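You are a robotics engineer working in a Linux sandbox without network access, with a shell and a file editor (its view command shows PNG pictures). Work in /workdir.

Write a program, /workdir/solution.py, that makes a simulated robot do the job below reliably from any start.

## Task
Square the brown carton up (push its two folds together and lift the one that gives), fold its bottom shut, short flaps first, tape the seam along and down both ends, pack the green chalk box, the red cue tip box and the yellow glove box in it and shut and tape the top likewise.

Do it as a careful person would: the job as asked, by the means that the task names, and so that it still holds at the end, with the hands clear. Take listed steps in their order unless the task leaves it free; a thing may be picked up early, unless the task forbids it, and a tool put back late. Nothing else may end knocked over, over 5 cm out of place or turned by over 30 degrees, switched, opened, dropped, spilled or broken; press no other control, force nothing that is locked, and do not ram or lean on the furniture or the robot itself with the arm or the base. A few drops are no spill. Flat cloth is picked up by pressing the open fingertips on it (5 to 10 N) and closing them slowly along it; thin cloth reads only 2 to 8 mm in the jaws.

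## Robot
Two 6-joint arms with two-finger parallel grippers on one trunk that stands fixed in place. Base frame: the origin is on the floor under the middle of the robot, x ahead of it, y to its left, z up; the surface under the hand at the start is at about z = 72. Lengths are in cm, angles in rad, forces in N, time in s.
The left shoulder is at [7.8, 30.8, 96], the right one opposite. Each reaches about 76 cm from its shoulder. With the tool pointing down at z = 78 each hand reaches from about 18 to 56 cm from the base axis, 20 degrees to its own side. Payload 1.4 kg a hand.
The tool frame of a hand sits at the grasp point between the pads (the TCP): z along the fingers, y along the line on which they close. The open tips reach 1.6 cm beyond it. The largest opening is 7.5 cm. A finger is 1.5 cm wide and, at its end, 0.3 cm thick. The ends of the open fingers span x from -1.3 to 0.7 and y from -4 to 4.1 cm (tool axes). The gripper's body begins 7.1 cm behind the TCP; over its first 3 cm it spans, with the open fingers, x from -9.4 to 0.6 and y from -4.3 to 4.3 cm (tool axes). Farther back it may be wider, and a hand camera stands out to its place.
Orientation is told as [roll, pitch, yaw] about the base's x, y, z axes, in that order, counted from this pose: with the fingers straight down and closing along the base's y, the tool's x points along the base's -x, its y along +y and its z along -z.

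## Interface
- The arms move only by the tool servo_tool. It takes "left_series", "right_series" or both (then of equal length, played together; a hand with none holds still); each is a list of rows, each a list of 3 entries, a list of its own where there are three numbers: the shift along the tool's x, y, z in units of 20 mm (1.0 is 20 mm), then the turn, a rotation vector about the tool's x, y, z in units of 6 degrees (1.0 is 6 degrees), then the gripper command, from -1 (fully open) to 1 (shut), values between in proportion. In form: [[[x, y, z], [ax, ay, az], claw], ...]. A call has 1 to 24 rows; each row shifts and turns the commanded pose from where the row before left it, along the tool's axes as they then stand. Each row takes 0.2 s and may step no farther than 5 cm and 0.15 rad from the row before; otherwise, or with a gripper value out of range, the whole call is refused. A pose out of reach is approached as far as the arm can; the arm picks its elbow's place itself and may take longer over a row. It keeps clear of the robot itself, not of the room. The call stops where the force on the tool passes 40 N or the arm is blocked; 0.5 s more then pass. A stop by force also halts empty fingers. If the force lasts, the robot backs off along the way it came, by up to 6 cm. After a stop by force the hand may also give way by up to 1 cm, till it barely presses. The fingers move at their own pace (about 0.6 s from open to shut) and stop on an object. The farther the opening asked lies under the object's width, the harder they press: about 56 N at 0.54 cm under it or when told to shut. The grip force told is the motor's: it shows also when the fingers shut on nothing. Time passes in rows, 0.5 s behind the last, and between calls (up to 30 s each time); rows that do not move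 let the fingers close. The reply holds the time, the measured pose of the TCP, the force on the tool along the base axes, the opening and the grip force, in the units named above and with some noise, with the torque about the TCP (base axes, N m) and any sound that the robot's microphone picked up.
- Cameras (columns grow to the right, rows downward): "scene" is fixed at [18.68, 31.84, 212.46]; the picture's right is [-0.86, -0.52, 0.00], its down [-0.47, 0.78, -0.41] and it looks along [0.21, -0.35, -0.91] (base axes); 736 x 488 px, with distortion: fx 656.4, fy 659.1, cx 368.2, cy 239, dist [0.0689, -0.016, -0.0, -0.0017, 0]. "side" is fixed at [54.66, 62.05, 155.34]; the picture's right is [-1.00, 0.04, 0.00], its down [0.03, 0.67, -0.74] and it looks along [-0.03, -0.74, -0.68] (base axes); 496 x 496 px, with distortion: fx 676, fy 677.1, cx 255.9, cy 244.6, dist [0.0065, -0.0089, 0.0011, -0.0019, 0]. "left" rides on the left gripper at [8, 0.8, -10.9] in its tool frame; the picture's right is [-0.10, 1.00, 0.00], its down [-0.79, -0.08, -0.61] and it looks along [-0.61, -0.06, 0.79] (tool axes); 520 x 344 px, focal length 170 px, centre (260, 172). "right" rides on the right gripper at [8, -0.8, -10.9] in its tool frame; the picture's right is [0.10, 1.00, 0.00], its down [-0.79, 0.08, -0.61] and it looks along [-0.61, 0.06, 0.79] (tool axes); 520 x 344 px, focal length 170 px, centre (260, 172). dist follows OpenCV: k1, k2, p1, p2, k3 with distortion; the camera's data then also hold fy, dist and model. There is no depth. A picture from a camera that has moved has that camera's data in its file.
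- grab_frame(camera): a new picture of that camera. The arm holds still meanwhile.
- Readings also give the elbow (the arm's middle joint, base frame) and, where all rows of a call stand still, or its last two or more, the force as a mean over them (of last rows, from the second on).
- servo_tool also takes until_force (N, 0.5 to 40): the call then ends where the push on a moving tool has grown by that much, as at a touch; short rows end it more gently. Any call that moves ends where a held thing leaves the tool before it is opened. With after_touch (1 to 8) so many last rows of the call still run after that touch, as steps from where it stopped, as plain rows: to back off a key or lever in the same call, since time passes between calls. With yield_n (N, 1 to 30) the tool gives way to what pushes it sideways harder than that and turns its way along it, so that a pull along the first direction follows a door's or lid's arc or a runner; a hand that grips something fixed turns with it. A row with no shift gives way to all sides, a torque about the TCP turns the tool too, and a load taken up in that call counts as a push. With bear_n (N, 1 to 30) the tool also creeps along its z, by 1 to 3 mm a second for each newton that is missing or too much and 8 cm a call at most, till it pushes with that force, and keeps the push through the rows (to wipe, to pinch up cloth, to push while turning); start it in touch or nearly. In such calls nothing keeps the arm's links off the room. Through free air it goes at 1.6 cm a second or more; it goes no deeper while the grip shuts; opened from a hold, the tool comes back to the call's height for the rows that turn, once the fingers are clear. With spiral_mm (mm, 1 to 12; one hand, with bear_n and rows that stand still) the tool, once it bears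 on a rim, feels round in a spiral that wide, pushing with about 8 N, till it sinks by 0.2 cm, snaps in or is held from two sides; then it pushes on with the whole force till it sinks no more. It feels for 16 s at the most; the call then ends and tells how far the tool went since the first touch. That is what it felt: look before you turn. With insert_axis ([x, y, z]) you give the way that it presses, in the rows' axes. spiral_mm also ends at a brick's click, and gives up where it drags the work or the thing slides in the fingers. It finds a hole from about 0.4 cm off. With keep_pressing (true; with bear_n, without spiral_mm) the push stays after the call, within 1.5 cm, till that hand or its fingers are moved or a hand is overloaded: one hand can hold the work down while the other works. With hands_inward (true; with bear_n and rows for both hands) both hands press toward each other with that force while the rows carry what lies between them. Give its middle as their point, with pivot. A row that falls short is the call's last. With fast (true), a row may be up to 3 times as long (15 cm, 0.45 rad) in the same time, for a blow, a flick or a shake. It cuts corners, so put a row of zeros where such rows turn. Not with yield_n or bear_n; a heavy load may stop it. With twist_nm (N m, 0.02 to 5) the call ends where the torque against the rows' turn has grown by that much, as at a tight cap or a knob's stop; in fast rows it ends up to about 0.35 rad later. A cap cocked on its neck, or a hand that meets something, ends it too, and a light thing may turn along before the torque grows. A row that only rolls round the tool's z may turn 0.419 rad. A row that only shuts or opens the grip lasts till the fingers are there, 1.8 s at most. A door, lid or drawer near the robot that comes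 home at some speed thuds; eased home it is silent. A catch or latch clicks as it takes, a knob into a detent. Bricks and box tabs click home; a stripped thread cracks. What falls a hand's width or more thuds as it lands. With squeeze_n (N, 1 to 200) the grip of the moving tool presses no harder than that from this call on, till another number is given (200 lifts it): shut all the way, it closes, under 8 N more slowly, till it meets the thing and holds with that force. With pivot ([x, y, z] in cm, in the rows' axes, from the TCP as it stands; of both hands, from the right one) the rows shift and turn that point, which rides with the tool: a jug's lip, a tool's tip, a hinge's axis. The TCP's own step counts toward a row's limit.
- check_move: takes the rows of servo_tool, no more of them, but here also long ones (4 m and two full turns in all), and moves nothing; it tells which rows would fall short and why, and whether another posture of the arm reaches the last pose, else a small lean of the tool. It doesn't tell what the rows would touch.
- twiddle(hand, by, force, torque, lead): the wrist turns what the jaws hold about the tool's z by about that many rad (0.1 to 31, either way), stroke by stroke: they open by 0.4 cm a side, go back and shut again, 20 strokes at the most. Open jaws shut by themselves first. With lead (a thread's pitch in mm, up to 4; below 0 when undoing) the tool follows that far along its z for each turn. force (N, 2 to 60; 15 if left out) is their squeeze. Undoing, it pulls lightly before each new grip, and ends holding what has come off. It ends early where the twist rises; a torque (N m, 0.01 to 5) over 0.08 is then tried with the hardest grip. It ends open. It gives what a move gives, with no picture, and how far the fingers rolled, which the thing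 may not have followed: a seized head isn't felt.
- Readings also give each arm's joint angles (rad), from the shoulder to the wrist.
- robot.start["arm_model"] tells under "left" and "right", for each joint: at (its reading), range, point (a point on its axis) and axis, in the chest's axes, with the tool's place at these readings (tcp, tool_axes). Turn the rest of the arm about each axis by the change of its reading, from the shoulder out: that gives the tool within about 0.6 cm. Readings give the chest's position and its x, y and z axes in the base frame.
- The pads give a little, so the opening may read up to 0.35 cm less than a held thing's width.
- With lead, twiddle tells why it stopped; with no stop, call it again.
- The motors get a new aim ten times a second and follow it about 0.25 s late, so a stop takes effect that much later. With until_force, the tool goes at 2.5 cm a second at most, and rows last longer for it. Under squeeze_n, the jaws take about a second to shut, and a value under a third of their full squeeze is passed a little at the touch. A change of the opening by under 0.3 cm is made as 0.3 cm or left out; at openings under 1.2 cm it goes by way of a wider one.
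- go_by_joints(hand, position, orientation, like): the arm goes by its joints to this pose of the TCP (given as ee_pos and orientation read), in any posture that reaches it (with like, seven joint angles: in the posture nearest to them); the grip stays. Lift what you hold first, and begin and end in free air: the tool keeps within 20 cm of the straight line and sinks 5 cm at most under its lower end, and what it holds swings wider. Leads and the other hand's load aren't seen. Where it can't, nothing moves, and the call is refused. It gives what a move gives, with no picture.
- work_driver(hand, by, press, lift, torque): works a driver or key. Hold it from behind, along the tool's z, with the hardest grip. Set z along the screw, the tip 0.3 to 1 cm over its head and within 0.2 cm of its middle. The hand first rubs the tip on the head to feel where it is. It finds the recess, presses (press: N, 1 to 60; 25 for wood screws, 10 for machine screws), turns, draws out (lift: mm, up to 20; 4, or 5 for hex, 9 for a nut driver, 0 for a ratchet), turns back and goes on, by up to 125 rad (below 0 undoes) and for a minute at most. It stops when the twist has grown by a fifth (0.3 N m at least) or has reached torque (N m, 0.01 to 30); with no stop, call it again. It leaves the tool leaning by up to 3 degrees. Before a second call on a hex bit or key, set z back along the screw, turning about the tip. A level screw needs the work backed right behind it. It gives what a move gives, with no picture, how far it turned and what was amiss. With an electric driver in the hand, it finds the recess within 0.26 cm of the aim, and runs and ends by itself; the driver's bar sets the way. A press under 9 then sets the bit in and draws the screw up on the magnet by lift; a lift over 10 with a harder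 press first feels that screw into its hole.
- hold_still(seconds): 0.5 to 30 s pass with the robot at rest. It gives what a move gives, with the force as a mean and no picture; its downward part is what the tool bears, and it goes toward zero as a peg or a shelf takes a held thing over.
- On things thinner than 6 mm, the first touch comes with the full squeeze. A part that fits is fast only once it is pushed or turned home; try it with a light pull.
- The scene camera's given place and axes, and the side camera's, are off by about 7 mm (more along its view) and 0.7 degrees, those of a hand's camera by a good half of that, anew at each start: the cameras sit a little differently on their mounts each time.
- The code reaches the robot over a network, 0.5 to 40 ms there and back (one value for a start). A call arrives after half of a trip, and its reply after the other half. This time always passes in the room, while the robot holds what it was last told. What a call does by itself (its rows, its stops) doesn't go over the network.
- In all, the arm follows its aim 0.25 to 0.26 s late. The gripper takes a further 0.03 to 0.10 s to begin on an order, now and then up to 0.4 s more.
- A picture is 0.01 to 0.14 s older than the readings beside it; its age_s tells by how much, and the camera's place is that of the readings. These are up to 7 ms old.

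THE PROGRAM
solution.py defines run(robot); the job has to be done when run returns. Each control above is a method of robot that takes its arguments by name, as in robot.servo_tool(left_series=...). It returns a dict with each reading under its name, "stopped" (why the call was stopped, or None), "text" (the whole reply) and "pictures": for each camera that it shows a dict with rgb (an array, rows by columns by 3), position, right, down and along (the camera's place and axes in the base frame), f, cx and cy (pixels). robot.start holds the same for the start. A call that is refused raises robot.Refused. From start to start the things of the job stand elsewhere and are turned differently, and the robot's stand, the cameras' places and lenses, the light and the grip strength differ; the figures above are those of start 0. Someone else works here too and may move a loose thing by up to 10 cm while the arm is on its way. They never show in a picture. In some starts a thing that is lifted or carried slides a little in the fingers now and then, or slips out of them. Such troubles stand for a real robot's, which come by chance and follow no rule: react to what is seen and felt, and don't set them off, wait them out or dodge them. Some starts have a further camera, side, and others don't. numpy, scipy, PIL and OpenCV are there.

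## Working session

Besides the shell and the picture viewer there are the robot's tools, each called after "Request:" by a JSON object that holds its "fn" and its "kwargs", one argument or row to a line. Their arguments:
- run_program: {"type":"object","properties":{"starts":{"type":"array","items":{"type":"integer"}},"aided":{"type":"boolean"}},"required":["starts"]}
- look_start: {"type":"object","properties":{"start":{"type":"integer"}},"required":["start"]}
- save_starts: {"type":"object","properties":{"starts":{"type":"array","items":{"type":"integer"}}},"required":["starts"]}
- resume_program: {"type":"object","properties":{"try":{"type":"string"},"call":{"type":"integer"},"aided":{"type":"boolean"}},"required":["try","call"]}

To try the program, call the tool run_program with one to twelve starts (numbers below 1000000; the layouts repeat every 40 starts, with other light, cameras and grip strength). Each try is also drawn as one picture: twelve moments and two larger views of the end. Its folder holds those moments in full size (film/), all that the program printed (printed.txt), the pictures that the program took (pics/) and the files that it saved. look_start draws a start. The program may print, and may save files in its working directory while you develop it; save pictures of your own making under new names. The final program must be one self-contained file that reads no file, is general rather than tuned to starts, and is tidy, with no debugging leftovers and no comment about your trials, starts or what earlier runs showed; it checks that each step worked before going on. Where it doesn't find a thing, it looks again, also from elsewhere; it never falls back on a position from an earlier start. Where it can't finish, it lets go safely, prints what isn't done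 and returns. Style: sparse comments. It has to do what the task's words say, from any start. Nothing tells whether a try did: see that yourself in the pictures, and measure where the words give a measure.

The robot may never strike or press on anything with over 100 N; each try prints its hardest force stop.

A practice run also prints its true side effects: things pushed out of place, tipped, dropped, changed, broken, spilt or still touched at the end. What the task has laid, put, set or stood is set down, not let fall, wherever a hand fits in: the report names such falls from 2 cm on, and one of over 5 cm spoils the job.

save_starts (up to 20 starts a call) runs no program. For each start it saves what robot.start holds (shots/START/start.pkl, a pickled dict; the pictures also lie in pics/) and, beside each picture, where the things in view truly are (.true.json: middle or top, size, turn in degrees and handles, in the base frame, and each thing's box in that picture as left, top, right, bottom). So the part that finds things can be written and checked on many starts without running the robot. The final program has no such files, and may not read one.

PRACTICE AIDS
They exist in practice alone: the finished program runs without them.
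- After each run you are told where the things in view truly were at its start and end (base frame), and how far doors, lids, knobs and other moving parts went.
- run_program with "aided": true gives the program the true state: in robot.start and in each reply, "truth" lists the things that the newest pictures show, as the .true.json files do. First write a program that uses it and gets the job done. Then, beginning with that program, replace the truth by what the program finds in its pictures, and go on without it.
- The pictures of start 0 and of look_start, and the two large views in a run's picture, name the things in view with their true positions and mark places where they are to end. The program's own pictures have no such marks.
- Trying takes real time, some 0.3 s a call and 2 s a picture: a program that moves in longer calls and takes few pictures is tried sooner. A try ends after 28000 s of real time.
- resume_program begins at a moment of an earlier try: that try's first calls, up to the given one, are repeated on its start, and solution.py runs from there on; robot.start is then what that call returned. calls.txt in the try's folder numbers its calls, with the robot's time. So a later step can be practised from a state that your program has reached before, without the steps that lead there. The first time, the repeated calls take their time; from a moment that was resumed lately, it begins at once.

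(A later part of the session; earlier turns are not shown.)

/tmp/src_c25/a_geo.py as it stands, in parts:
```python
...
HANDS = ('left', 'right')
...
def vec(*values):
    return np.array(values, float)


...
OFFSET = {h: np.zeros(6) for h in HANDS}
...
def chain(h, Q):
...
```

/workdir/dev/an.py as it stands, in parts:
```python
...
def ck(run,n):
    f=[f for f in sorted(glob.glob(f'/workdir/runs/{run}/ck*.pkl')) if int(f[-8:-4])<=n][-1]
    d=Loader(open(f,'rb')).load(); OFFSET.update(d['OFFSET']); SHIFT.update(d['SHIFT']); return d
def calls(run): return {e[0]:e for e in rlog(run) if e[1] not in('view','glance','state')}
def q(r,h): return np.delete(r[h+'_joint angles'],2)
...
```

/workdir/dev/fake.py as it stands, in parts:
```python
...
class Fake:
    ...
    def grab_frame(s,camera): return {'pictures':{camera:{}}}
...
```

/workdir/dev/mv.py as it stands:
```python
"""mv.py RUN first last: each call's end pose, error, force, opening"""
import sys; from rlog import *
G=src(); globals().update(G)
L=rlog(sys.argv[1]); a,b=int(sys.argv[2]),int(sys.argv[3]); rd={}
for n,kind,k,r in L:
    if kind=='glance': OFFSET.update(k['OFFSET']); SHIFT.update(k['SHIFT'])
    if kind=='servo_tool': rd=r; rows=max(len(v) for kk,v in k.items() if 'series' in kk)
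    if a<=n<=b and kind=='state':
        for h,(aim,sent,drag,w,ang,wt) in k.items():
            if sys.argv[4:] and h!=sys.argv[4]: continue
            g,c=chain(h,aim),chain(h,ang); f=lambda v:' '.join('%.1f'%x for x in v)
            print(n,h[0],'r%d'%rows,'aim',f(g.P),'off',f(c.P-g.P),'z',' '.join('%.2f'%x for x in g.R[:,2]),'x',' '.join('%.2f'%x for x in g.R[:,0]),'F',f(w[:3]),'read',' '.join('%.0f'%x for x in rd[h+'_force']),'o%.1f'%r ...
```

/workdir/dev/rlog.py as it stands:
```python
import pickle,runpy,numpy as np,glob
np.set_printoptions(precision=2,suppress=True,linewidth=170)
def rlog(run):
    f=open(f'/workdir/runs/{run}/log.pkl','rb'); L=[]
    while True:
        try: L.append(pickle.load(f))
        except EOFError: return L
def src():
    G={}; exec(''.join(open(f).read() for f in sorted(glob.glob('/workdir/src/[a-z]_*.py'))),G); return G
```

```bash
cd /workdir && grep -n "dump('glance'\|'glance'" dev/tail.py | cut -c1-330; for s in 192 193; do echo == $s; awk '/STEP 9 /,0' runs/119_start$s/trace.txt | cut -c1-190 | head -48; done
```

```text
65:        L.dump(L.n,'glance',dict(cls=type(thing).__name__,d=dict(thing.__dict__),before=before,args=a,blocks=b.blocks(thing),white=b.white,T=L.T,OFFSET=dict(OFFSET),SHIFT=dict(SHIFT)),r); return r
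66:    wrapm(Bench,'glance',glance)
== 192
 472   877 STEP 9 folding its top shut
 472   877  plan shifting left room3.0 cpu0.3
 479   891   see carton off0.1 [31.5 -8.7 141.0 3.3 0.0 0.0 0.0 -0.0] err [-0.1 0.1 -0.0 1.1 1.5 -0.9 -1.0 -1.0] z5.2 tilt90 f0.66/2.7 cpu0.5
 479   891  ACT shifting
 485   904  done shifting
 490   909   see carton off2.1 [41.8 -7.0 136.1 2.9 0.0 0.0 0.0 -0.0] err [-0.0 0.1 -0.9 0.7 -0.4 -0.9 -1.0 -1.0] z5.2 tilt90 f0.71/3.0 cpu0.4
 490   909  plan folding_shorts left right room2.5 cpu0.3
 496   920   see carton off0.5 [41.8 -7.0 138.0 1.8 0.0 0.0 0.0 -0.0] err [-0.0 0.0 1.0 -0.4 -0.4 -0.9 -1.0 -1.0] z5.2 tilt90 f0.85/2.5 cpu0.5
 496   920  ACT folding_shorts
 521   962  done folding_shorts
 526   969   see carton off1.6 [42.2 -6.7 133.4 3.0 92.0 92.0 0.0 -0.1] err [-0.2 0.2 -0.6 0.7 -2.0 5.4 -0.5 -0.6] z5.2 tilt90 f0.82/2.8 cpu0.4
 526   969  plan folding_long left right room2.5 cpu0.4
 532   983   see carton off0.3 [42.1 -6.8 134.1 1.9 92.0 92.0 0.0 -0.1] err [-0.3 0.0 0.1 -0.5 -2.0 5.4 -0.5 -0.6] z5.2 tilt90 f0.95/1.1 cpu0.5
 532   983  ACT folding_long
 544  1005  done folding_long
 549  1013   see carton off0.3 [42.2 -6.7 133.5 2.9 92.0 92.0 52.1 -0.1] err [-0.1 0.1 -0.5 0.3 -1.9 5.5 -0.2 -0.6] z5.2 tilt90 f0.83/2.9 cpu0.4
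 549  1013  plan folding_long right left room2.7 cpu0.4
 556  1028   see carton off0.3 [42.2 -6.8 134.5 3.0 92.0 92.0 51.1 -0.1] err [-0.1 0.0 0.5 0.4 -1.9 5.5 -1.2 -0.6] z5.2 tilt90 f0.90/1.7 cpu0.5
 556  1028  ACT folding_long
 567  1048  done folding_long
 572  1053   see carton off0.2 [42.2 -6.6 134.4 2.9 92.0 92.0 52.2 51.1] err [-0.1 0.2 0.4 0.6 -1.9 3.3 -0.1 -1.2] z5.2 tilt90 f0.88/3.0 cpu0.4
 572  1053 STEP 10 taping its top
 578  1064   see tape gun off0.5 [33.6 -41.6 -66.7] err [-0.2 -0.0 0.3] z2.9 tilt0 f0.67/2.5 cpu0.9
 578  1064  plan taking right room1.4 cpu0.0
 583  1071   see tape gun off0.2 [33.7 -41.6 -66.3] err [-0.1 0.0 0.7] z2.9 tilt0 f0.81/1.5 cpu0.9
 583  1071  ACT taking
 587  1079  done taking
 587  1079  plan taping left right room1.8 cpu0.1
 593  1089   see carton off0.2 [42.4 -6.6 134.3 3.3 92.0 92.0 53.8 49.0] err [0.1 0.2 0.3 1.0 -1.9 3.3 1.5 -3.3] z5.2 tilt90 f0.87/1.3 cpu0.4
 593  1089  ACT taping
 598  1099      ! [('heard', 'rip, rip')]
 600  1102      ! [('heard', 'rip')]
 601  1103      ! [('heard', 'rip')]
 602  1105      ! [('heard', 'rip')]
 605  1116      ! [('heard', 'rip, rip')]
 606  1118      ! [('heard', 'rip')]
 607  1120      ! [('heard', 'rip')]
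 608  1122      ! [('heard', 'rip')]
 609  1124      ! [('heard', 'rip')]
 610  1126      ! [('heard', 'rip')]
 613  1132      ! [('heard', 'rip')]
 614  1135      ! [('heard', 'snap')]
 617  1142  done taping
 625  1158      ! [('heard', 'thud, thud')]
 629  1161   see carton None [42.4 -6.6 134.3 3.3 92.0 92.0 90.0 90.0] err [8.0 -15.7 24.3 58.7 nan -1.9 -0.2 -0.3] z-29.9 tilt90 (old 624) f-0.96/2.0 f0.00/0.0 cpu1.3
 634  1169   see carton None [42.4 -6.6 134.3 3.3 92.0 92.0 90.0 90.0] err [8.0 -15.7 24.3 58.7 nan -1.9 -0.2 -0.3] z-29.9 tilt90 (old 624) f-0.38/4.6 f0.00/0.0 cpu2.4
 634  1169 CRASH Traceback (most recent call last):
  File "solution.py", line 2794, in run
== 193
 568  1093 STEP 9 folding its top shut
 568  1093  plan shifting left room3.0 cpu0.3
 573  1102   see carton off0.6 [35.8 -4.5 140.9 2.3 0.0 0.0 0.0 -0.0] err [-0.2 0.3 -1.1 0.2 1.4 0.0 -1.1 -1.0] z5.2 tilt90 f0.67/2.4 cpu0.4
 573  1102  ACT shifting
 579  1114  done shifting
 584  1119   see carton off1.9 [42.0 -5.7 136.7 2.7 0.0 0.0 -0.0 -0.0] err [-0.2 0.4 -0.3 0.2 -1.2 0.0 -1.1 -1.0] z5.2 tilt90 f0.76/2.9 cpu0.4
 584  1119  plan folding_shorts left right room2.7 cpu0.3
 589  1127   see carton off0.6 [42.0 -6.1 137.6 0.8 0.0 0.0 0.0 -0.0] err [-0.2 0.1 0.6 -1.7 -1.2 0.0 -1.1 -1.0] z5.2 tilt90 f0.83/2.5 cpu0.5
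 589  1127  ACT folding_shorts
 611  1158      ! [('stopped', 'stopped in row 2 (left hand): the held thing left the tool; the commanded pose is now the measured one')]
 616  1170  done folding_shorts
 623  1178   see carton off2.1 [42.5 -5.2 133.1 3.0 92.0 92.0 0.0 -0.1] err [-0.3 0.3 -0.9 0.6 2.1 5.6 -0.4 -0.4] z5.2 tilt90 f0.79/2.8 cpu0.4
 623  1178  plan folding_long left right room2.6 cpu0.4
 629  1192   see carton off0.4 [42.5 -5.5 133.3 1.3 92.0 92.0 0.0 -0.1] err [-0.3 -0.1 -0.7 -1.0 2.1 5.6 -0.4 -0.4] z5.2 tilt90 f0.95/1.6 cpu0.5
 629  1192  ACT folding_long
 641  1213  done folding_long
 647  1223   see carton off0.5 [42.3 -5.1 133.2 2.6 92.0 92.0 49.4 -0.1] err [-0.4 0.3 -0.8 0.1 2.2 5.6 -2.9 -0.4] z5.2 tilt90 f0.87/2.8 cpu0.4
 647  1223  plan folding_long right left room2.7 cpu0.4
 653  1236   see carton off0.3 [42.4 -5.1 134.1 3.8 92.0 92.0 49.6 -0.1] err [-0.3 0.3 0.1 1.2 2.2 5.6 -2.7 -0.4] z5.2 tilt90 f0.88/1.7 cpu0.5
 653  1236  ACT folding_long
 664  1256  done folding_long
 669  1262   see carton off0.5 [42.5 -4.9 133.4 2.5 92.0 92.0 52.8 51.9] err [-0.2 0.5 -0.6 0.5 2.2 3.3 0.5 -0.4] z5.2 tilt90 f0.90/3.0 cpu0.4
 669  1262 STEP 10 taping its top
 675  1271   see tape gun off0.7 [29.7 -45.3 -83.9] err [-0.6 0.3 0.1] z2.9 tilt0 f0.71/2.5 cpu1.0
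 675  1271  plan taking right room2.5 cpu0.0
 681  1280   see tape gun off0.2 [29.6 -45.3 -84.3] err [-0.7 0.4 -0.3] z2.9 tilt0 f0.83/1.0 cpu1.0
 681  1280  ACT taking
 685  1288  done taking
 685  1288  plan taping left right room0.7 cpu0.1
 691  1297   see carton off0.3 [42.6 -5.2 133.5 2.0 92.0 92.0 56.2 51.6] err [-0.1 0.2 -0.5 -0.1 2.2 3.3 3.9 -0.7] z5.2 tilt90 f0.90/1.2 cpu0.3
 691  1297  ACT taping
 696  1307      ! [('heard', 'rip')]
 700  1312      ! [('heard', 'rip')]
 701  1314      ! [('heard', 'rip')]
 702  1316      ! [('heard', 'rip')]
 705  1326      ! [('heard', 'rip, rip')]
 706  1328      ! [('heard', 'rip')]
 707  1330      ! [('heard', 'rip')]
 708  1332      ! [('heard', 'rip')]
 709  1334      ! [('heard', 'rip')]
 710  1336      ! [('heard', 'rip')]
 713  1342      ! [('heard', 'rip, rip')]
 714  1345      ! [('heard', 'snap')]
 717  1352  done taping
 725  1369      ! [('heard', 'thud, thud')]
 729  1372   see carton None [42.6 -5.2 133.5 2.0 92.0 92.0 90.0 90.0] err [6.1 -16.2 22.5 64.1 nan 2.0 -0.3 -0.3] z-29.9 tilt90 (old 724) f-1.00/1.5 f0.00/0.0 cpu1.6
 734  1379   see carton None [42.6 -5.2 133.5 2.0 92.0 92.0 90.0 90.0] err [6.1 -16.2 22.5 64.1 nan 2.0 -0.3 -0.3] z-29.9 tilt90 (old 724) f-0.98/5.6 f-1.00/0.0 cpu2.9
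 734  1379 CRASH Traceback (most recent call last):
```

```bash
cd /workdir && sed -n '/^# -* taping/,/^def press_and_drag/p' src/f_steps.py | head -130; grep -n "^# ----" src/f_steps.py
```

```text
3:# ---------------------------------------------------------------- opening the carton
260:# ---------------------------------------------------------------- folding and taping
663:# ---------------------------------------------------------------- the boxes
```

```bash
cd /workdir && sed -i "s/before=before,args=a,/before=before,args=a[:2],/" dev/tail.py && sed -n '/^def taping/,/^def press_and_drag/p' src/f_steps.py; dev/py dev/mv.py 119_start192 612 626 | cut -c1-150; sed -n 613,629p runs/119_start192/calls.txt
```

```text
def taping(carton, blocks, slip=None):
    """The left hand holds the flaps down while the gun goes up the far end, along the seam and down the near end.

    slip tells how far the roller is from its place in the hand. The action tells whether it has sounded like one strip."""
    u, v, top = carton.side(0)[0], carton.side(2)[0], carton.at + carton.top * Z
    shut = blocks + carton.but([90] * 4, 4).blocks()

    def gun(along, up, pitch, forward=0, down=0, roller=ROLLER, aside=0):
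        point, axes = top + along * u + aside * v + up * Z, frame(-v, x=tilted(-u, -Z, pitch))
        return Way(point + axes @ (HOLD[0] - roller), axes @ HOLD[1], None, forward * u - down * Z, point)

    path = ((-15, 1, 84), (-14.5, -3.3, 84), (-12.5, 1.6, 84), (-5, 1.6, 78), (0, 1.6, 68), (4, 1.6, 60), (9, 1.6, 50),
            (13, 1, 46), (12.6, -3, 46), (12.6, -3, 64), (15.5, -3, 64), (16.5, 7, 64))
    right = rate('right', [Stage(*gun(*at)[:2], blocks + [PLATE], 2, 0 * Z, GUN_LOAD.balls) for at in path])
    twist, lean, flip = combinations(np.arange(-40, 41, 10), np.arange(-50, 51, 10), (1, -1))
    across = heading(bearing(v) + twist)
    A, B = frame(tilted(-Z, np.cross(across, Z), lean), y=flip[:, None] * across), tacky(cone(-Z, (25, 35, 45, 55)))
    a, b = tcp(top + 7 * u, A, -Z), tcp(top + 2 * u + 5.5 * v, B, -Z)
    beside = rate('left', [Stage(b + 3 * Z, B, shut), Stage(b + 1.2 * Z, B, shut, 0, -20 * Z)], B[:, 2, 2] + 1, 200)
    j, _, second = pair(beside, right, [(0, 3), (0, len(path) - 1)] + [(1, k) for k in range(3, len(path))])
    B, b, swing = B[j], b[j], rotvec(np.swapaxes(A, 1, 2) @ B[j])
    both = rate('left', [Stage(a + 6.5 * Z, A, shut, 6), Stage(a + 1.2 * Z, A, shut, 6, -16 * Z)]
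                + [Stage(a + k * (b - a) + 3 * Z, A @ turn(swing, k / DEG), shut) for k in (.25, .5, .75)],
                abs(twist) / 50 + abs(lean) / 80 + (abs(A[:, 2, 0]) > .55) + norm(swing, axis=1) / 4, 150)
    i, _, first = pair(both, right, [(0, 0), (0, 3), (2, 3), (3, 3), (4, 3)] + [(1, k) for k in range(4)])
    A, a, slant = A[i], a[i], np.cos(twist[i] * DEG)
    wide = np.clip((17.3 - 15 * np.sin(carton.x[6:].min() * DEG)) / slant, 5, 7.5)

    def act(arms):
        roller, steer, sounds = ROLLER + slip(), 0, []

        def roll(*places):
            nonlocal steer
            arms.move(step=.6, right=[gun(*at, roller=roller, aside=steer) for at in places])
            p, R = arms.pose('right')
            along, aside, up = np.array([u, v, Z]) @ (p + R @ HOLD[1].T @ (roller - HOLD[0]) - top)
            steer = np.clip(steer - .6 * aside, -1.2, 1.2)
            return along, up

        def seam(*stations):
            for along in stations:
                roll((along, level, np.interp(along, [-11, -5, 9, 11], [82, 78, 50, 46]), 1, 7 if along < 10 else 5))
            listen()

        def listen():
            sounds.append(arms.heard)
            arms.heard = ''

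        arms.move(step=.7, left=[Way(a + 2 * Z), Way(a, None, 5 / slant, -4 * Z), Way(force=-16 * Z)])
        if arms.pose('left')[0][2] > a[2] + 1.5:
            raise Trouble('the long flaps do not go down')
        roll((-14.5, -3.3, 84))
        listen()
        wall = roll((-12.6, -3.3, 84), (-12.6, -3.3, 84, 4.5), (-12.6, -.6, 84, 4.5))[0]
        for height in np.arange(0, 3.7, .4):
            along, up = roll((-12.6, height, 84, 3))
            if along > wall + 1.1:
                break
        level = roll((along + .5, up, 82, 0, 4), (along + .5, up, 82, 0, 7))[1]
        if level < -.3:
            raise Trouble('the roller has not come up onto the carton')
        level = np.clip(level, .8, 2.2)
        listen()
        seam(-7.5, -5)
        arms.move(left=[Way(a + 3 * Z + v, force=0 * Z), Way(b + 2.5 * Z, B, 0)])
        arms.move(step=.6, left=[Way(b, force=-3 * Z), Way(force=-20 * Z)])
        seam(-2.5, 0, 2.2)
        seam(4.4, 6.7, 9, 11)
        roll((12.4, level, 46, 0, 3), (13.2, level - .6, 46, 0, 1))
        roll((13, level - 2, 46, 0, 1), (12.6, level - 2.2, 46, -4.5), (12.6, level - 4.6, 46, -4.5, 1))
        listen()
        roll(*((12.7, level - 4.6, pitch, -4.5, 1) for pitch in (52, 58, 64)))
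        carton.x[6:] = 90
        roll((15.5, level - 4.6, 64))
        with suppress(Trouble):
            arms.move(left=Way(b + 3 * Z, force=0 * Z))
            arms.move(step=1.5, right=gun(16.5, 7, 64, roller=roller))
        return 'snap' in arms.heard and all('rip' in heard and 'snap' not in heard for heard in sounds[1:])

    return Plan(min(first, second), {'left': Way(a + 7 * Z, A, wide), 'right': gun(*path[0])}, act)


def taking(gun, blocks):
    R, P = gun.axes @ HOLD[1], gun.at + gun.axes @ HOLD[0]
    options = rate('right', [Stage(P + 7 * Z, R, blocks, 6.5), Stage(P + .6 * Z, R, blocks, 6.5), Stage(P, R, blocks[1:], 6.5),
                             Stage(P + 9 * Z, R, blocks + [PLATE], 2, 0 * Z, GUN_LOAD.balls)])

    def act(arms):
        arms.move(step=1.5, right=Way(P + 1.5 * Z))
        arms.move(step=.5, right=Way(P))
        if arms.pose('right')[0][2] > P[2] + 1.3:
            raise Trouble('a finger has come down on the gun')
        arms.grip('right', 0)
        if not 1.2 < arms.width('right') < 2.6:
            raise Trouble('the fingers have not closed on the handle')
        arms.load['right'] = GUN_LOAD._replace(thing=gun, origin=Way(P, R, 5))
        arms.move(step=1, right=Way(P + 9 * Z))

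    return lone(options, {'right': Way(P + 7 * Z, R, 6.5)}, act)


def press_and_drag(arms, h, p, shift, force=7):
612 r r5 aim 25.0 11.0 99.5 off -0.5 0.2 -0.6 z 0.84 0.49 -0.25 x 0.21 -0.71 -0.68 F 0.0 0.0 -1.0 read -1 -8 -4 o2.2
613 r r11 aim 25.7 10.9 95.5 off 0.1 -0.1 -0.1 z 0.84 0.49 -0.25 x 0.21 -0.71 -0.68 F 3.2 -3.2 -1.0 read -3 3 0 o2.2
614 r r12 aim 29.7 7.0 98.2 off -0.3 0.1 0.2 z 0.78 0.55 -0.31 x 0.04 -0.53 -0.84 F 3.2 -3.2 -1.0 read -3 10 -4 o2.2
615 r r5 aim 27.8 9.0 98.2 off -0.3 -0.0 0.2 z 0.78 0.55 -0.31 x 0.04 -0.53 -0.84 F 0.0 0.0 0.0 read -1 -7 -5 o2.2
616 l r14 aim 45.2 -0.3 87.0 off -0.2 0.8 -1.7 z 0.01 -0.82 -0.57 x -0.93 0.21 -0.31 F 0.0 0.0 0.0 read 1 -0 -6 o0.0
617 r r8 aim 27.0 9.6 108.9 off 0.0 0.4 0.7 z 0.78 0.55 -0.31 x 0.04 -0.53 -0.84 F 0.0 0.0 0.0 read 1 -0 -8 o2.2
619 r r3 aim 27.6 -34.4 81.3 off -0.4 -0.1 -0.1 z 0.14 -0.31 -0.94 x 0.37 -0.86 0.34 F 0.0 0.0 0.0 read -0 2 -2 o2.2
620 r r4 aim 27.6 -34.4 75.8 off -0.5 -0.2 -0.1 z 0.14 -0.31 -0.94 x 0.37 -0.86 0.34 F 0.0 0.0 0.0 read 0 1 -1 o2.2
621 r r5 aim 27.6 -34.4 74.0 off -0.1 -0.2 0.4 z 0.14 -0.31 -0.94 x 0.37 -0.86 0.34 F 0.0 0.0 0.0 read -2 2 7 o2.2
622 r r2 aim 27.6 -34.4 74.0 off -0.1 -0.1 0.3 z 0.14 -0.31 -0.94 x 0.37 -0.86 0.34 F 0.0 0.0 0.0 read 0 -0 8 o2.2
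623 r r4 aim 27.6 -34.4 74.0 off 0.0 0.1 0.0 z 0.14 -0.31 -0.94 x 0.37 -0.86 0.34 F 0.0 0.0 0.0 read -1 0 3 o5.0
624 r r3 aim 27.6 -34.4 81.3 off 0.9 0.3 0.3 z 0.14 -0.31 -0.94 x 0.37 -0.86 0.34 F 0.0 0.0 0.0 read -2 -2 -2 o5.0
625 l r12 aim 37.2 19.5 96.2 off -0.0 0.3 -0.1 z 0.14 -0.86 -0.50 x -0.75 -0.42 0.51 F 0.0 0.0 0.0 read 6 3 -1 o7.5
626 r r11 aim 29.8 -15.4 107.1 off -0.1 0.3 0.2 z 0.43 0.25 -0.87 x 0.68 -0.72 0.13 F 0.0 0.0 0.0 read 1 -1 -4 o7.5
613 1131.9 s servo_tool
614 1134.8 s servo_tool
615 1136.3 s servo_tool
616 1139.8 s servo_tool
617 1141.9 s servo_tool
618 1147.3 s servo_tool
619 1148.4 s servo_tool
620 1149.7 s servo_tool
621 1151.2 s servo_tool
622 1152.2 s servo_tool
623 1153.7 s servo_tool
624 1154.8 s servo_tool
625 1157.8 s servo_tool
626 1160.6 s servo_tool
627 1160.6 s grab_frame
628 1160.7 s grab_frame
629 1160.7 s grab_frame
```

```bash
cd /workdir && sed -n 20,50p dev/tail.py | cut -c1-260; cat > /tmp/q9.py <<'E'
from an import *
for run,a,b in (('119_start192',611,628),('119_start193',711,728)):
    C=calls(run); ck(run,a)
    for n in range(a,b):
        if n not in C: continue
        r=C[n][3]; print(n,[k for k in r if 'truth' in k], end=' ')
        if 'left_joint angles' in r:
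            print(' '.join('%s %s F%s'%(h[0],chain(h,q(r,h)+OFFSET[h]).P.round(1),vec(*r[h+'_force']).round(0)) for h in HANDS), r.get('heard'))
E
dev/py /tmp/q9.py; ls runs/119_start192/film
```

```text
            odd=[(key,v) for key,v in r.items() if 'out of reach' in key or key in('stopped','heard') and v]
            if odd: s.say('     !',str(odd)[:260])
            return r
        return call
def true_x(thing,T):
    if isinstance(thing,Box):
        o=[v for k,v in T.items() if k.startswith(thing.paint) and k.endswith('box') and k.split()[1] in('chalk','cue','glove')][0]
        return vec(*o['centre'][:2],thing.x[2]+wrap(o['yaw']-thing.x[2],180)),'z%.1f tilt%d'%(o['centre'][2]-72,o['tilt']),o['call']
    if isinstance(thing,Gun):
        g=T['red tape gun']; return vec(*(vec(*g['centre'])+spin(2,g['yaw']*DEG)@[3.75,.85,0])[:2],g['yaw']),'z%.1f tilt%d'%(g['centre'][2]-72,g['tilt']),g['call']
    f,b=T['brown carton'],T['brown carton back wall']; now=180-b['now']
    if isinstance(thing,Lying): return vec(*f['centre'][:2],f['yaw'],now),'tilt%d'%f['tilt'],min(f['call'],b['call'])
    if isinstance(thing,Toppled):
        m=(vec(*f['centre'])+b['centre'])/2; w=vec(*f['centre'])-b['centre']; yaw=thing.x[2]+wrap(bearing(w)+90-thing.x[2],180)
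        return vec(*m[:2],yaw),'z%.1f tilt%d'%(m[2]-72,f['tilt']),min(f['call'],b['call'])
    m=(vec(*f['centre'])+b['centre'])/2; phi=thing.x[2]+wrap(f['yaw']-thing.x[2],180); w=vec(*f['centre'])-b['centre']; w*=np.sign(w@heading(phi-90)); a=[np.nan]*4
    for k,o in T.items():
        if k.endswith(('top' if thing.upright else 'bottom')+' flap'):
            d=vec(*o['pivot'])-m
            a[(0 if d@heading(phi)>0 else 1) if k.split()[2] in('left','right') else (2 if d@heading(phi-90)>0 else 3)]=o['now']
    return vec(*m[:2],phi,wrap(bearing(w)-phi+90),*a),'z%.1f tilt%d'%(m[2]-72,f['tilt']),min(f['call'],b['call'])
def versus(L,thing):
    try: x,more,call=true_x(thing,L.T); return 'err %s %s%s'%(fm(thing.x-x),more,' (old %d)'%call if call<L.n-3 else '')
    except Exception as e: return ''
class Saver(pickle.Pickler):
    def persistent_id(s,o):
        if isinstance(o,type) and GL.get(o.__name__) is o and o.__module__==Job.__module__: return o.__name__
        if isinstance(o,Logged): return 'robot'
class Loader(pickle.Unpickler):
    def persistent_load(s,k): return s.robot if k=='robot' else GL[k]
def instrument(L,job):
611 [] l [44.6  0.3 83. ] F[-2. -1. 20.] r [25.9 10.3 99.3] F[-0. -3. -3.] None
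612 [] l [44.6  0.3 83. ] F[-2. -0. 20.] r [24.5 11.2 98.9] F[-1. -8. -4.] None
613 [] l [44.6  0.3 83. ] F[-2.  0. 21.] r [25.8 10.7 95.4] F[-3.  3.  0.] rip
614 [] l [44.6  0.3 83. ] F[-1.  1. 20.] r [29.4  7.  98.4] F[-3. 10. -4.] snap
615 [] l [44.6  0.3 82.9] F[-1.  1. 21.] r [27.4  9.  98.4] F[-1. -7. -5.] None
616 [] l [45.   0.5 85.3] F[ 1. -0. -6.] r [27.5  9.  98.4] F[-1. -8. -4.] None
617 [] l [45.   0.5 85.4] F[ 2. -2. -7.] r [ 27.   10.1 109.7] F[ 1. -0. -8.] None
618 [] l [45.1  0.5 85.5] F[ 2.  0. -6.] r [ 31.2 -31.   83.4] F[-0.  0. -2.] None
619 [] l [45.1  0.5 85.5] F[ 2. -0. -6.] r [ 27.2 -34.5  81.2] F[-0.  2. -2.] None
620 [] l [45.1  0.5 85.6] F[ 2. -1. -6.] r [ 27.2 -34.6  75.7] F[ 0.  1. -1.] None
621 [] l [45.1  0.5 85.6] F[ 1. -1. -7.] r [ 27.5 -34.6  74.4] F[-2.  2.  7.] None
622 [] l [45.1  0.5 85.6] F[ 2. -1. -6.] r [ 27.6 -34.5  74.3] F[ 0. -0.  8.] None
623 [] l [45.1  0.5 85.6] F[ 2. -1. -6.] r [ 27.6 -34.3  74. ] F[-1.  0.  3.] None
624 [] l [45.1  0.5 85.6] F[ 1. -1. -6.] r [ 28.5 -34.1  81.6] F[-2. -2. -2.] None
625 [] l [37.1 19.8 96.1] F[ 6.  3. -1.] r [ 27.6 -34.3  81.6] F[-0.  0. -2.] thud, thud
626 [] l [37.1 19.7 96.1] F[ 6.  2. -1.] r [ 29.7 -15.1 107.2] F[ 1. -1. -4.] None
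627 [] 711 [] l [45.   1.8 82.9] F[-0.  0. 20.] r [26.4 11.6 98.7] F[-0. -8. -5.] None
712 [] l [45.   1.8 82.9] F[ 0.  1. 20.] r [25.4 12.8 99. ] F[ 1. -8. -4.] None
713 [] l [45.   1.8 82.9] F[-0.  0. 21.] r [26.4 12.  95.6] F[-4.  3.  0.] rip, rip
714 [] l [45.   1.8 82.9] F[-0.  0. 20.] r [29.8  8.4 98.1] F[-2. 10. -4.] snap
715 [] l [45.   1.8 82.9] F[ 1. -0. 21.] r [28.1 10.6 98.1] F[-1. -7. -4.] None
716 [] l [45.4  2.  85.3] F[-1. -1. -6.] r [28.1 10.6 98.2] F[-2. -8. -5.] None
717 [] l [45.4  1.9 85.4] F[ 1. -1. -8.] r [ 27.4  11.6 109.1] F[ 3.  0. -7.] None
718 [] l [45.4  1.9 85.5] F[ 0. -1. -8.] r [ 33.7 -34.1  85.8] F[-0.  2. -1.] None
719 [] l [45.5  1.9 85.6] F[ 1. -0. -6.] r [ 26.1 -36.7  81.4] F[ 0.  2. -1.] None
720 [] l [45.5  1.9 85.6] F[ 0. -1. -6.] r [ 26.2 -36.5  75.8] F[ 1.  0. -1.] None
721 [] l [45.5  1.9 85.7] F[ 1. -1. -7.] r [ 26.  -36.9  74.4] F[-1.  0.  4.] None
722 [] l [45.5  1.9 85.7] F[ 2. -1. -6.] r [ 26.  -36.8  74.3] F[-0.  0.  8.] None
723 [] l [45.5  1.9 85.7] F[ 1. -2. -6.] r [ 26.3 -36.5  74. ] F[-0.  1.  4.] None
724 [] l [45.5  1.9 85.7] F[ 0. -1. -5.] r [ 26.9 -36.4  81.3] F[-1.  1. -2.] None
725 [] l [37.3 20.8 96.1] F[ 6.  2. -1.] r [ 26.1 -36.5  81.3] F[-0.  0. -3.] thud, thud
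726 [] l [37.3 20.7 96.2] F[ 6.  2. -2.] r [ 35.3 -19.9 106.4] F[ 1. -1. -4.] None
727 [] 00_0s.png
01_129s.png
02_256s.png
03_457s.png
04_607s.png
05_703s.png
06_818s.png
07_865s.png
08_969s.png
09_1028s.png
10_1089s.png
11_1169s.png
```

```bash
cd /workdir && for s in 214 190 188 189 194 196 197 192 193; do for n in $(grep "done taping" runs/119_start$s/trace.txt | awk '{print $1}'); do echo -n "$s "; dev/py dev/mv.py 119_start$s $((n-1)) $((n-1)) left | cut -c1-130; done; done; cat > solution.py <<'E'
def run(robot):
    for c in ('scene','left','right'):
        try: robot.grab_frame(camera=c)
        except Exception as e: print(e)
E
```

```text
214 447 l r14 aim 46.8 0.6 94.4 off 0.0 0.5 -0.8 z 0.01 -0.82 -0.57 x -0.93 0.21 -0.31 F 0.0 0.0 0.0 read -1 -0 -5 o0.0
214 845 l r14 aim 44.8 2.4 87.1 off -0.2 0.6 -1.7 z -0.25 -0.78 -0.57 x -0.96 0.12 0.25 F 0.0 0.0 0.0 read -2 -1 -6 o0.0
190 542 l r14 aim 44.5 -1.5 94.3 off 0.3 0.4 -0.2 z -0.25 -0.78 -0.57 x -0.94 0.34 -0.06 F 0.0 0.0 0.0 read -0 -0 -4 o0.0
190 938 l r14 aim 43.4 5.7 87.1 off 0.2 0.2 -0.0 z -0.25 -0.78 -0.57 x -0.96 0.12 0.25 F 0.0 0.0 0.0 read 3 0 -2 o0.0
188 433 l r14 aim 41.7 -2.2 94.5 off 0.2 0.5 -0.1 z -0.12 -0.70 -0.71 x -0.94 0.31 -0.15 F 0.0 0.0 0.0 read -1 0 -4 o0.0
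188 801 l r14 aim 45.1 0.5 87.0 off -0.1 0.7 -1.8 z 0.01 -0.82 -0.57 x -0.93 0.21 -0.31 F 0.0 0.0 0.0 read -0 -2 -6 o0.0
189 345 l r14 aim 44.9 2.3 94.5 off 0.2 0.3 -0.3 z -0.25 -0.78 -0.57 x -0.96 0.12 0.25 F 0.0 0.0 0.0 read -0 -0 -4 o0.0
189 678 l r14 aim 42.2 0.6 87.1 off -0.2 0.6 -1.6 z -0.25 -0.78 -0.57 x -0.96 0.12 0.25 F 0.0 0.0 0.0 read -1 -0 -6 o0.0
194 346 l r14 aim 44.2 -9.9 94.7 off 0.0 0.5 -0.2 z 0.14 -0.69 -0.71 x -0.90 0.22 -0.39 F 0.0 0.0 0.0 read 0 -0 -4 o0.0
194 699 l r14 aim 44.7 -5.5 86.9 off 0.3 0.4 -0.2 z -0.25 -0.78 -0.57 x -0.94 0.34 -0.06 F 0.0 0.0 0.0 read 0 -0 -3 o0.0
196 406 l r14 aim 43.0 -11.0 94.7 off -0.2 0.8 -0.2 z 0.14 -0.69 -0.71 x -0.90 0.22 -0.39 F 0.0 0.0 0.0 read 1 -0 -3 o0.0
196 792 l r14 aim 45.9 -2.0 87.3 off 0.1 0.4 -0.4 z 0.01 -0.57 -0.82 x -0.93 0.30 -0.22 F 0.0 0.0 0.0 read 0 -0 -3 o0.0
196 850 l r14 aim 46.0 -2.0 87.3 off -0.0 0.4 -0.2 z 0.01 -0.57 -0.82 x -0.93 0.30 -0.22 F 0.0 0.0 0.0 read -1 -0 -3 o0.0
197 289 l r14 aim 44.4 -1.5 94.5 off 0.2 0.4 -0.4 z -0.12 -0.70 -0.71 x -0.94 0.31 -0.15 F 0.0 0.0 0.0 read -1 -0 -4 o0.0
197 350 l r14 aim 44.2 -1.1 94.5 off 0.3 0.5 -0.3 z -0.12 -0.70 -0.71 x -0.94 0.31 -0.15 F 0.0 0.0 0.0 read -2 0 -3 o0.0
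197 733 l r14 aim 44.2 0.5 87.1 off -0.1 0.2 -0.2 z -0.12 -0.70 -0.71 x -0.94 0.31 -0.15 F 0.0 0.0 0.0 read -0 1 -4 o0.0
192 259 l r14 aim 46.4 -2.6 94.4 off 0.1 0.6 -0.9 z 0.01 -0.82 -0.57 x -0.93 0.21 -0.31 F 0.0 0.0 0.0 read -0 0 -5 o0.0
192 616 l r14 aim 45.2 -0.3 87.0 off -0.2 0.8 -1.7 z 0.01 -0.82 -0.57 x -0.93 0.21 -0.31 F 0.0 0.0 0.0 read 1 -0 -6 o0.0
193 296 l r14 aim 42.6 -2.8 94.8 off 0.2 0.3 -1.3 z 0.01 -0.57 -0.82 x -0.71 0.57 -0.41 F 0.0 0.0 0.0 read -3 2 -3 o0.0
193 354 l r14 aim 42.5 -2.4 94.8 off 0.3 0.4 -1.2 z 0.01 -0.57 -0.82 x -0.71 0.57 -0.41 F 0.0 0.0 0.0 read -0 0 -2 o0.0
193 716 l r14 aim 45.6 1.4 87.0 off -0.2 0.6 -1.7 z 0.01 -0.82 -0.57 x -0.93 0.21 -0.31 F 0.0 0.0 0.0 read -1 -1 -6 o0.0
```

Request:
{"fn": "resume_program", "kwargs": {
  "try": "119_start192",
  "call": 624,
  "aided": true
}}

```text
start 192: the program ran to its end; ended at 1155 s after 3 calls; force stops 0; side effects: parcel back top is still touched; picture: runs/120_start192/film.png
truly, at the start (base frame, cm): brown carton middle [42.2, -7.9, 72.2], turned -127.0 degrees; green chalk box middle [51.8, 16.5, 73.4], turned 35.0 degrees; brown carton inside top [38.6, -5.3, 79.8], turned -127.0 degrees; red cue tip box middle [63.4, 7.8, 73.5], turned 98.0 degrees; yellow glove box middle [69.5, -6.6, 73.7], turned 60.0 degrees; brown carton left bottom flap middle [37.5, 0.0, 72.8], turned to 0.0 degrees (shut 90.0, open 0.0); brown carton back bottom flap middle [26.1, -14.7, 73.1], turned to 0.0 degrees (shut 90.0, open 0.0); brown carton back wall middle [33.2, -20.0, 73.1], turned to 178.0 degrees (shut 90.0, open 0.0); brown carton front bottom flap middle [35.0, -2.6, 72.2], turned to 0.0 degrees (shut 90.0, open 0.0); brown carton back top flap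 middle [40.3, -25.3, 73.1], turned to 0.0 degrees (shut 90.0, open 0.0); brown carton left wall middle [44.3, -5.1, 72.8], turned to 2.0 degrees (shut 90.0, open 0.0); brown carton front top flap middle [49.3, -13.2, 72.2], turned to 0.0 degrees (shut 90.0, open 0.0); brown carton left top flap middle [51.1, -10.2, 72.8], turned to 0.0 degrees (shut 90.0, open 0.0); red tape gun middle [18.2, -37.6, 74.9], turned -69.0 degrees
truly, at the end (base frame, cm): brown carton middle [37.0, -11.5, 78.7], turned 135.0 degrees; green chalk box middle [45.7, -4.1, 75.4], turned -38.0 degrees; brown carton inside top [41.9, -5.6, 74.3], turned 135.0 degrees; red cue tip box middle [42.6, -9.9, 75.3], turned 139.0 degrees; yellow glove box middle [42.0, -5.4, 78.7], turned 51.0 degrees; brown carton back top flap middle [45.2, -3.5, 83.8], turned to 90.2 degrees (shut 90.0, open 0.0); brown carton back wall middle [47.4, -0.2, 78.8], turned to 92.2 degrees (shut 90.0, open 0.0); brown carton right top flap middle [37.5, -1.1, 84.2], turned to 93.9 degrees (shut 90.0, open 0.0); red tape gun middle [31.7, -38.9, 74.9], turned -67.0 degrees; brown carton front top flap middle [40.2, -9.4, 83.7], turned to 90.3 degrees (shut 90.0, open 0.0); brown carton right wall middle [34.3, 1.9, 80.4], turned to 87.8 degrees (shut 90.0, open 0.0); brown carton back bottom flap middle [44.2, -2.4, 73.8], turned to 90.0 degrees (shut 90.0, open 0.0); brown carton left top flap middle [47.7, -11.6, 82.3], turned to 90.0 degrees (shut 90.0, open 0.0); brown carton front bottom flap middle [39.1, -8.3, 73.7], turned to 90.0 degrees (shut 90.0, open 0.0); brown carton left bottom flap middle [46.8, -10.6, 73.1], turned to 89.7 degrees (shut 90.0, open 0.0); brown carton left wall middle [50.0, -13.6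, 77.2], turned to 87.8 degrees (shut 90.0, open 0.0)
truly, parts that move: brown carton left bottom flap turns from 90 (shut) to 0 (open) degrees: 0 at the start, -2.5 to 157.2 on the way, 89.7 at the end; brown carton back bottom flap turns from 90 (shut) to 0 (open) degrees: 0 at the start, -0.6 to 90.5 on the way, 90 at the end; brown carton back wall turns from 90 (shut) to 0 (open) degrees: 178 at the start, 45 to 178 on the way, 92.2 at the end; brown carton front bottom flap turns from 90 (shut) to 0 (open) degrees: 0 at the start, 0 to 90.4 on the way, 90 at the end; brown carton back top flap turns from 90 (shut) to 0 (open) degrees: 0 at the start, 0 to 90.3 on the way, 90.2 at the end; brown carton left wall turns from 90 (shut) to 0 (open) degrees: 2 at the start, 2 to 135 on the way, 87.8 at the end; brown carton front top flap turns from 90 (shut) to 0 (open) degrees: 0 at the start, -2.3 to 90.3 on the way, 90.3 at the end; brown carton left top flap turns from 90 (shut) to 0 (open) degrees: 0 at the start, 0 to 144.1 on the way, 90 at the end
```

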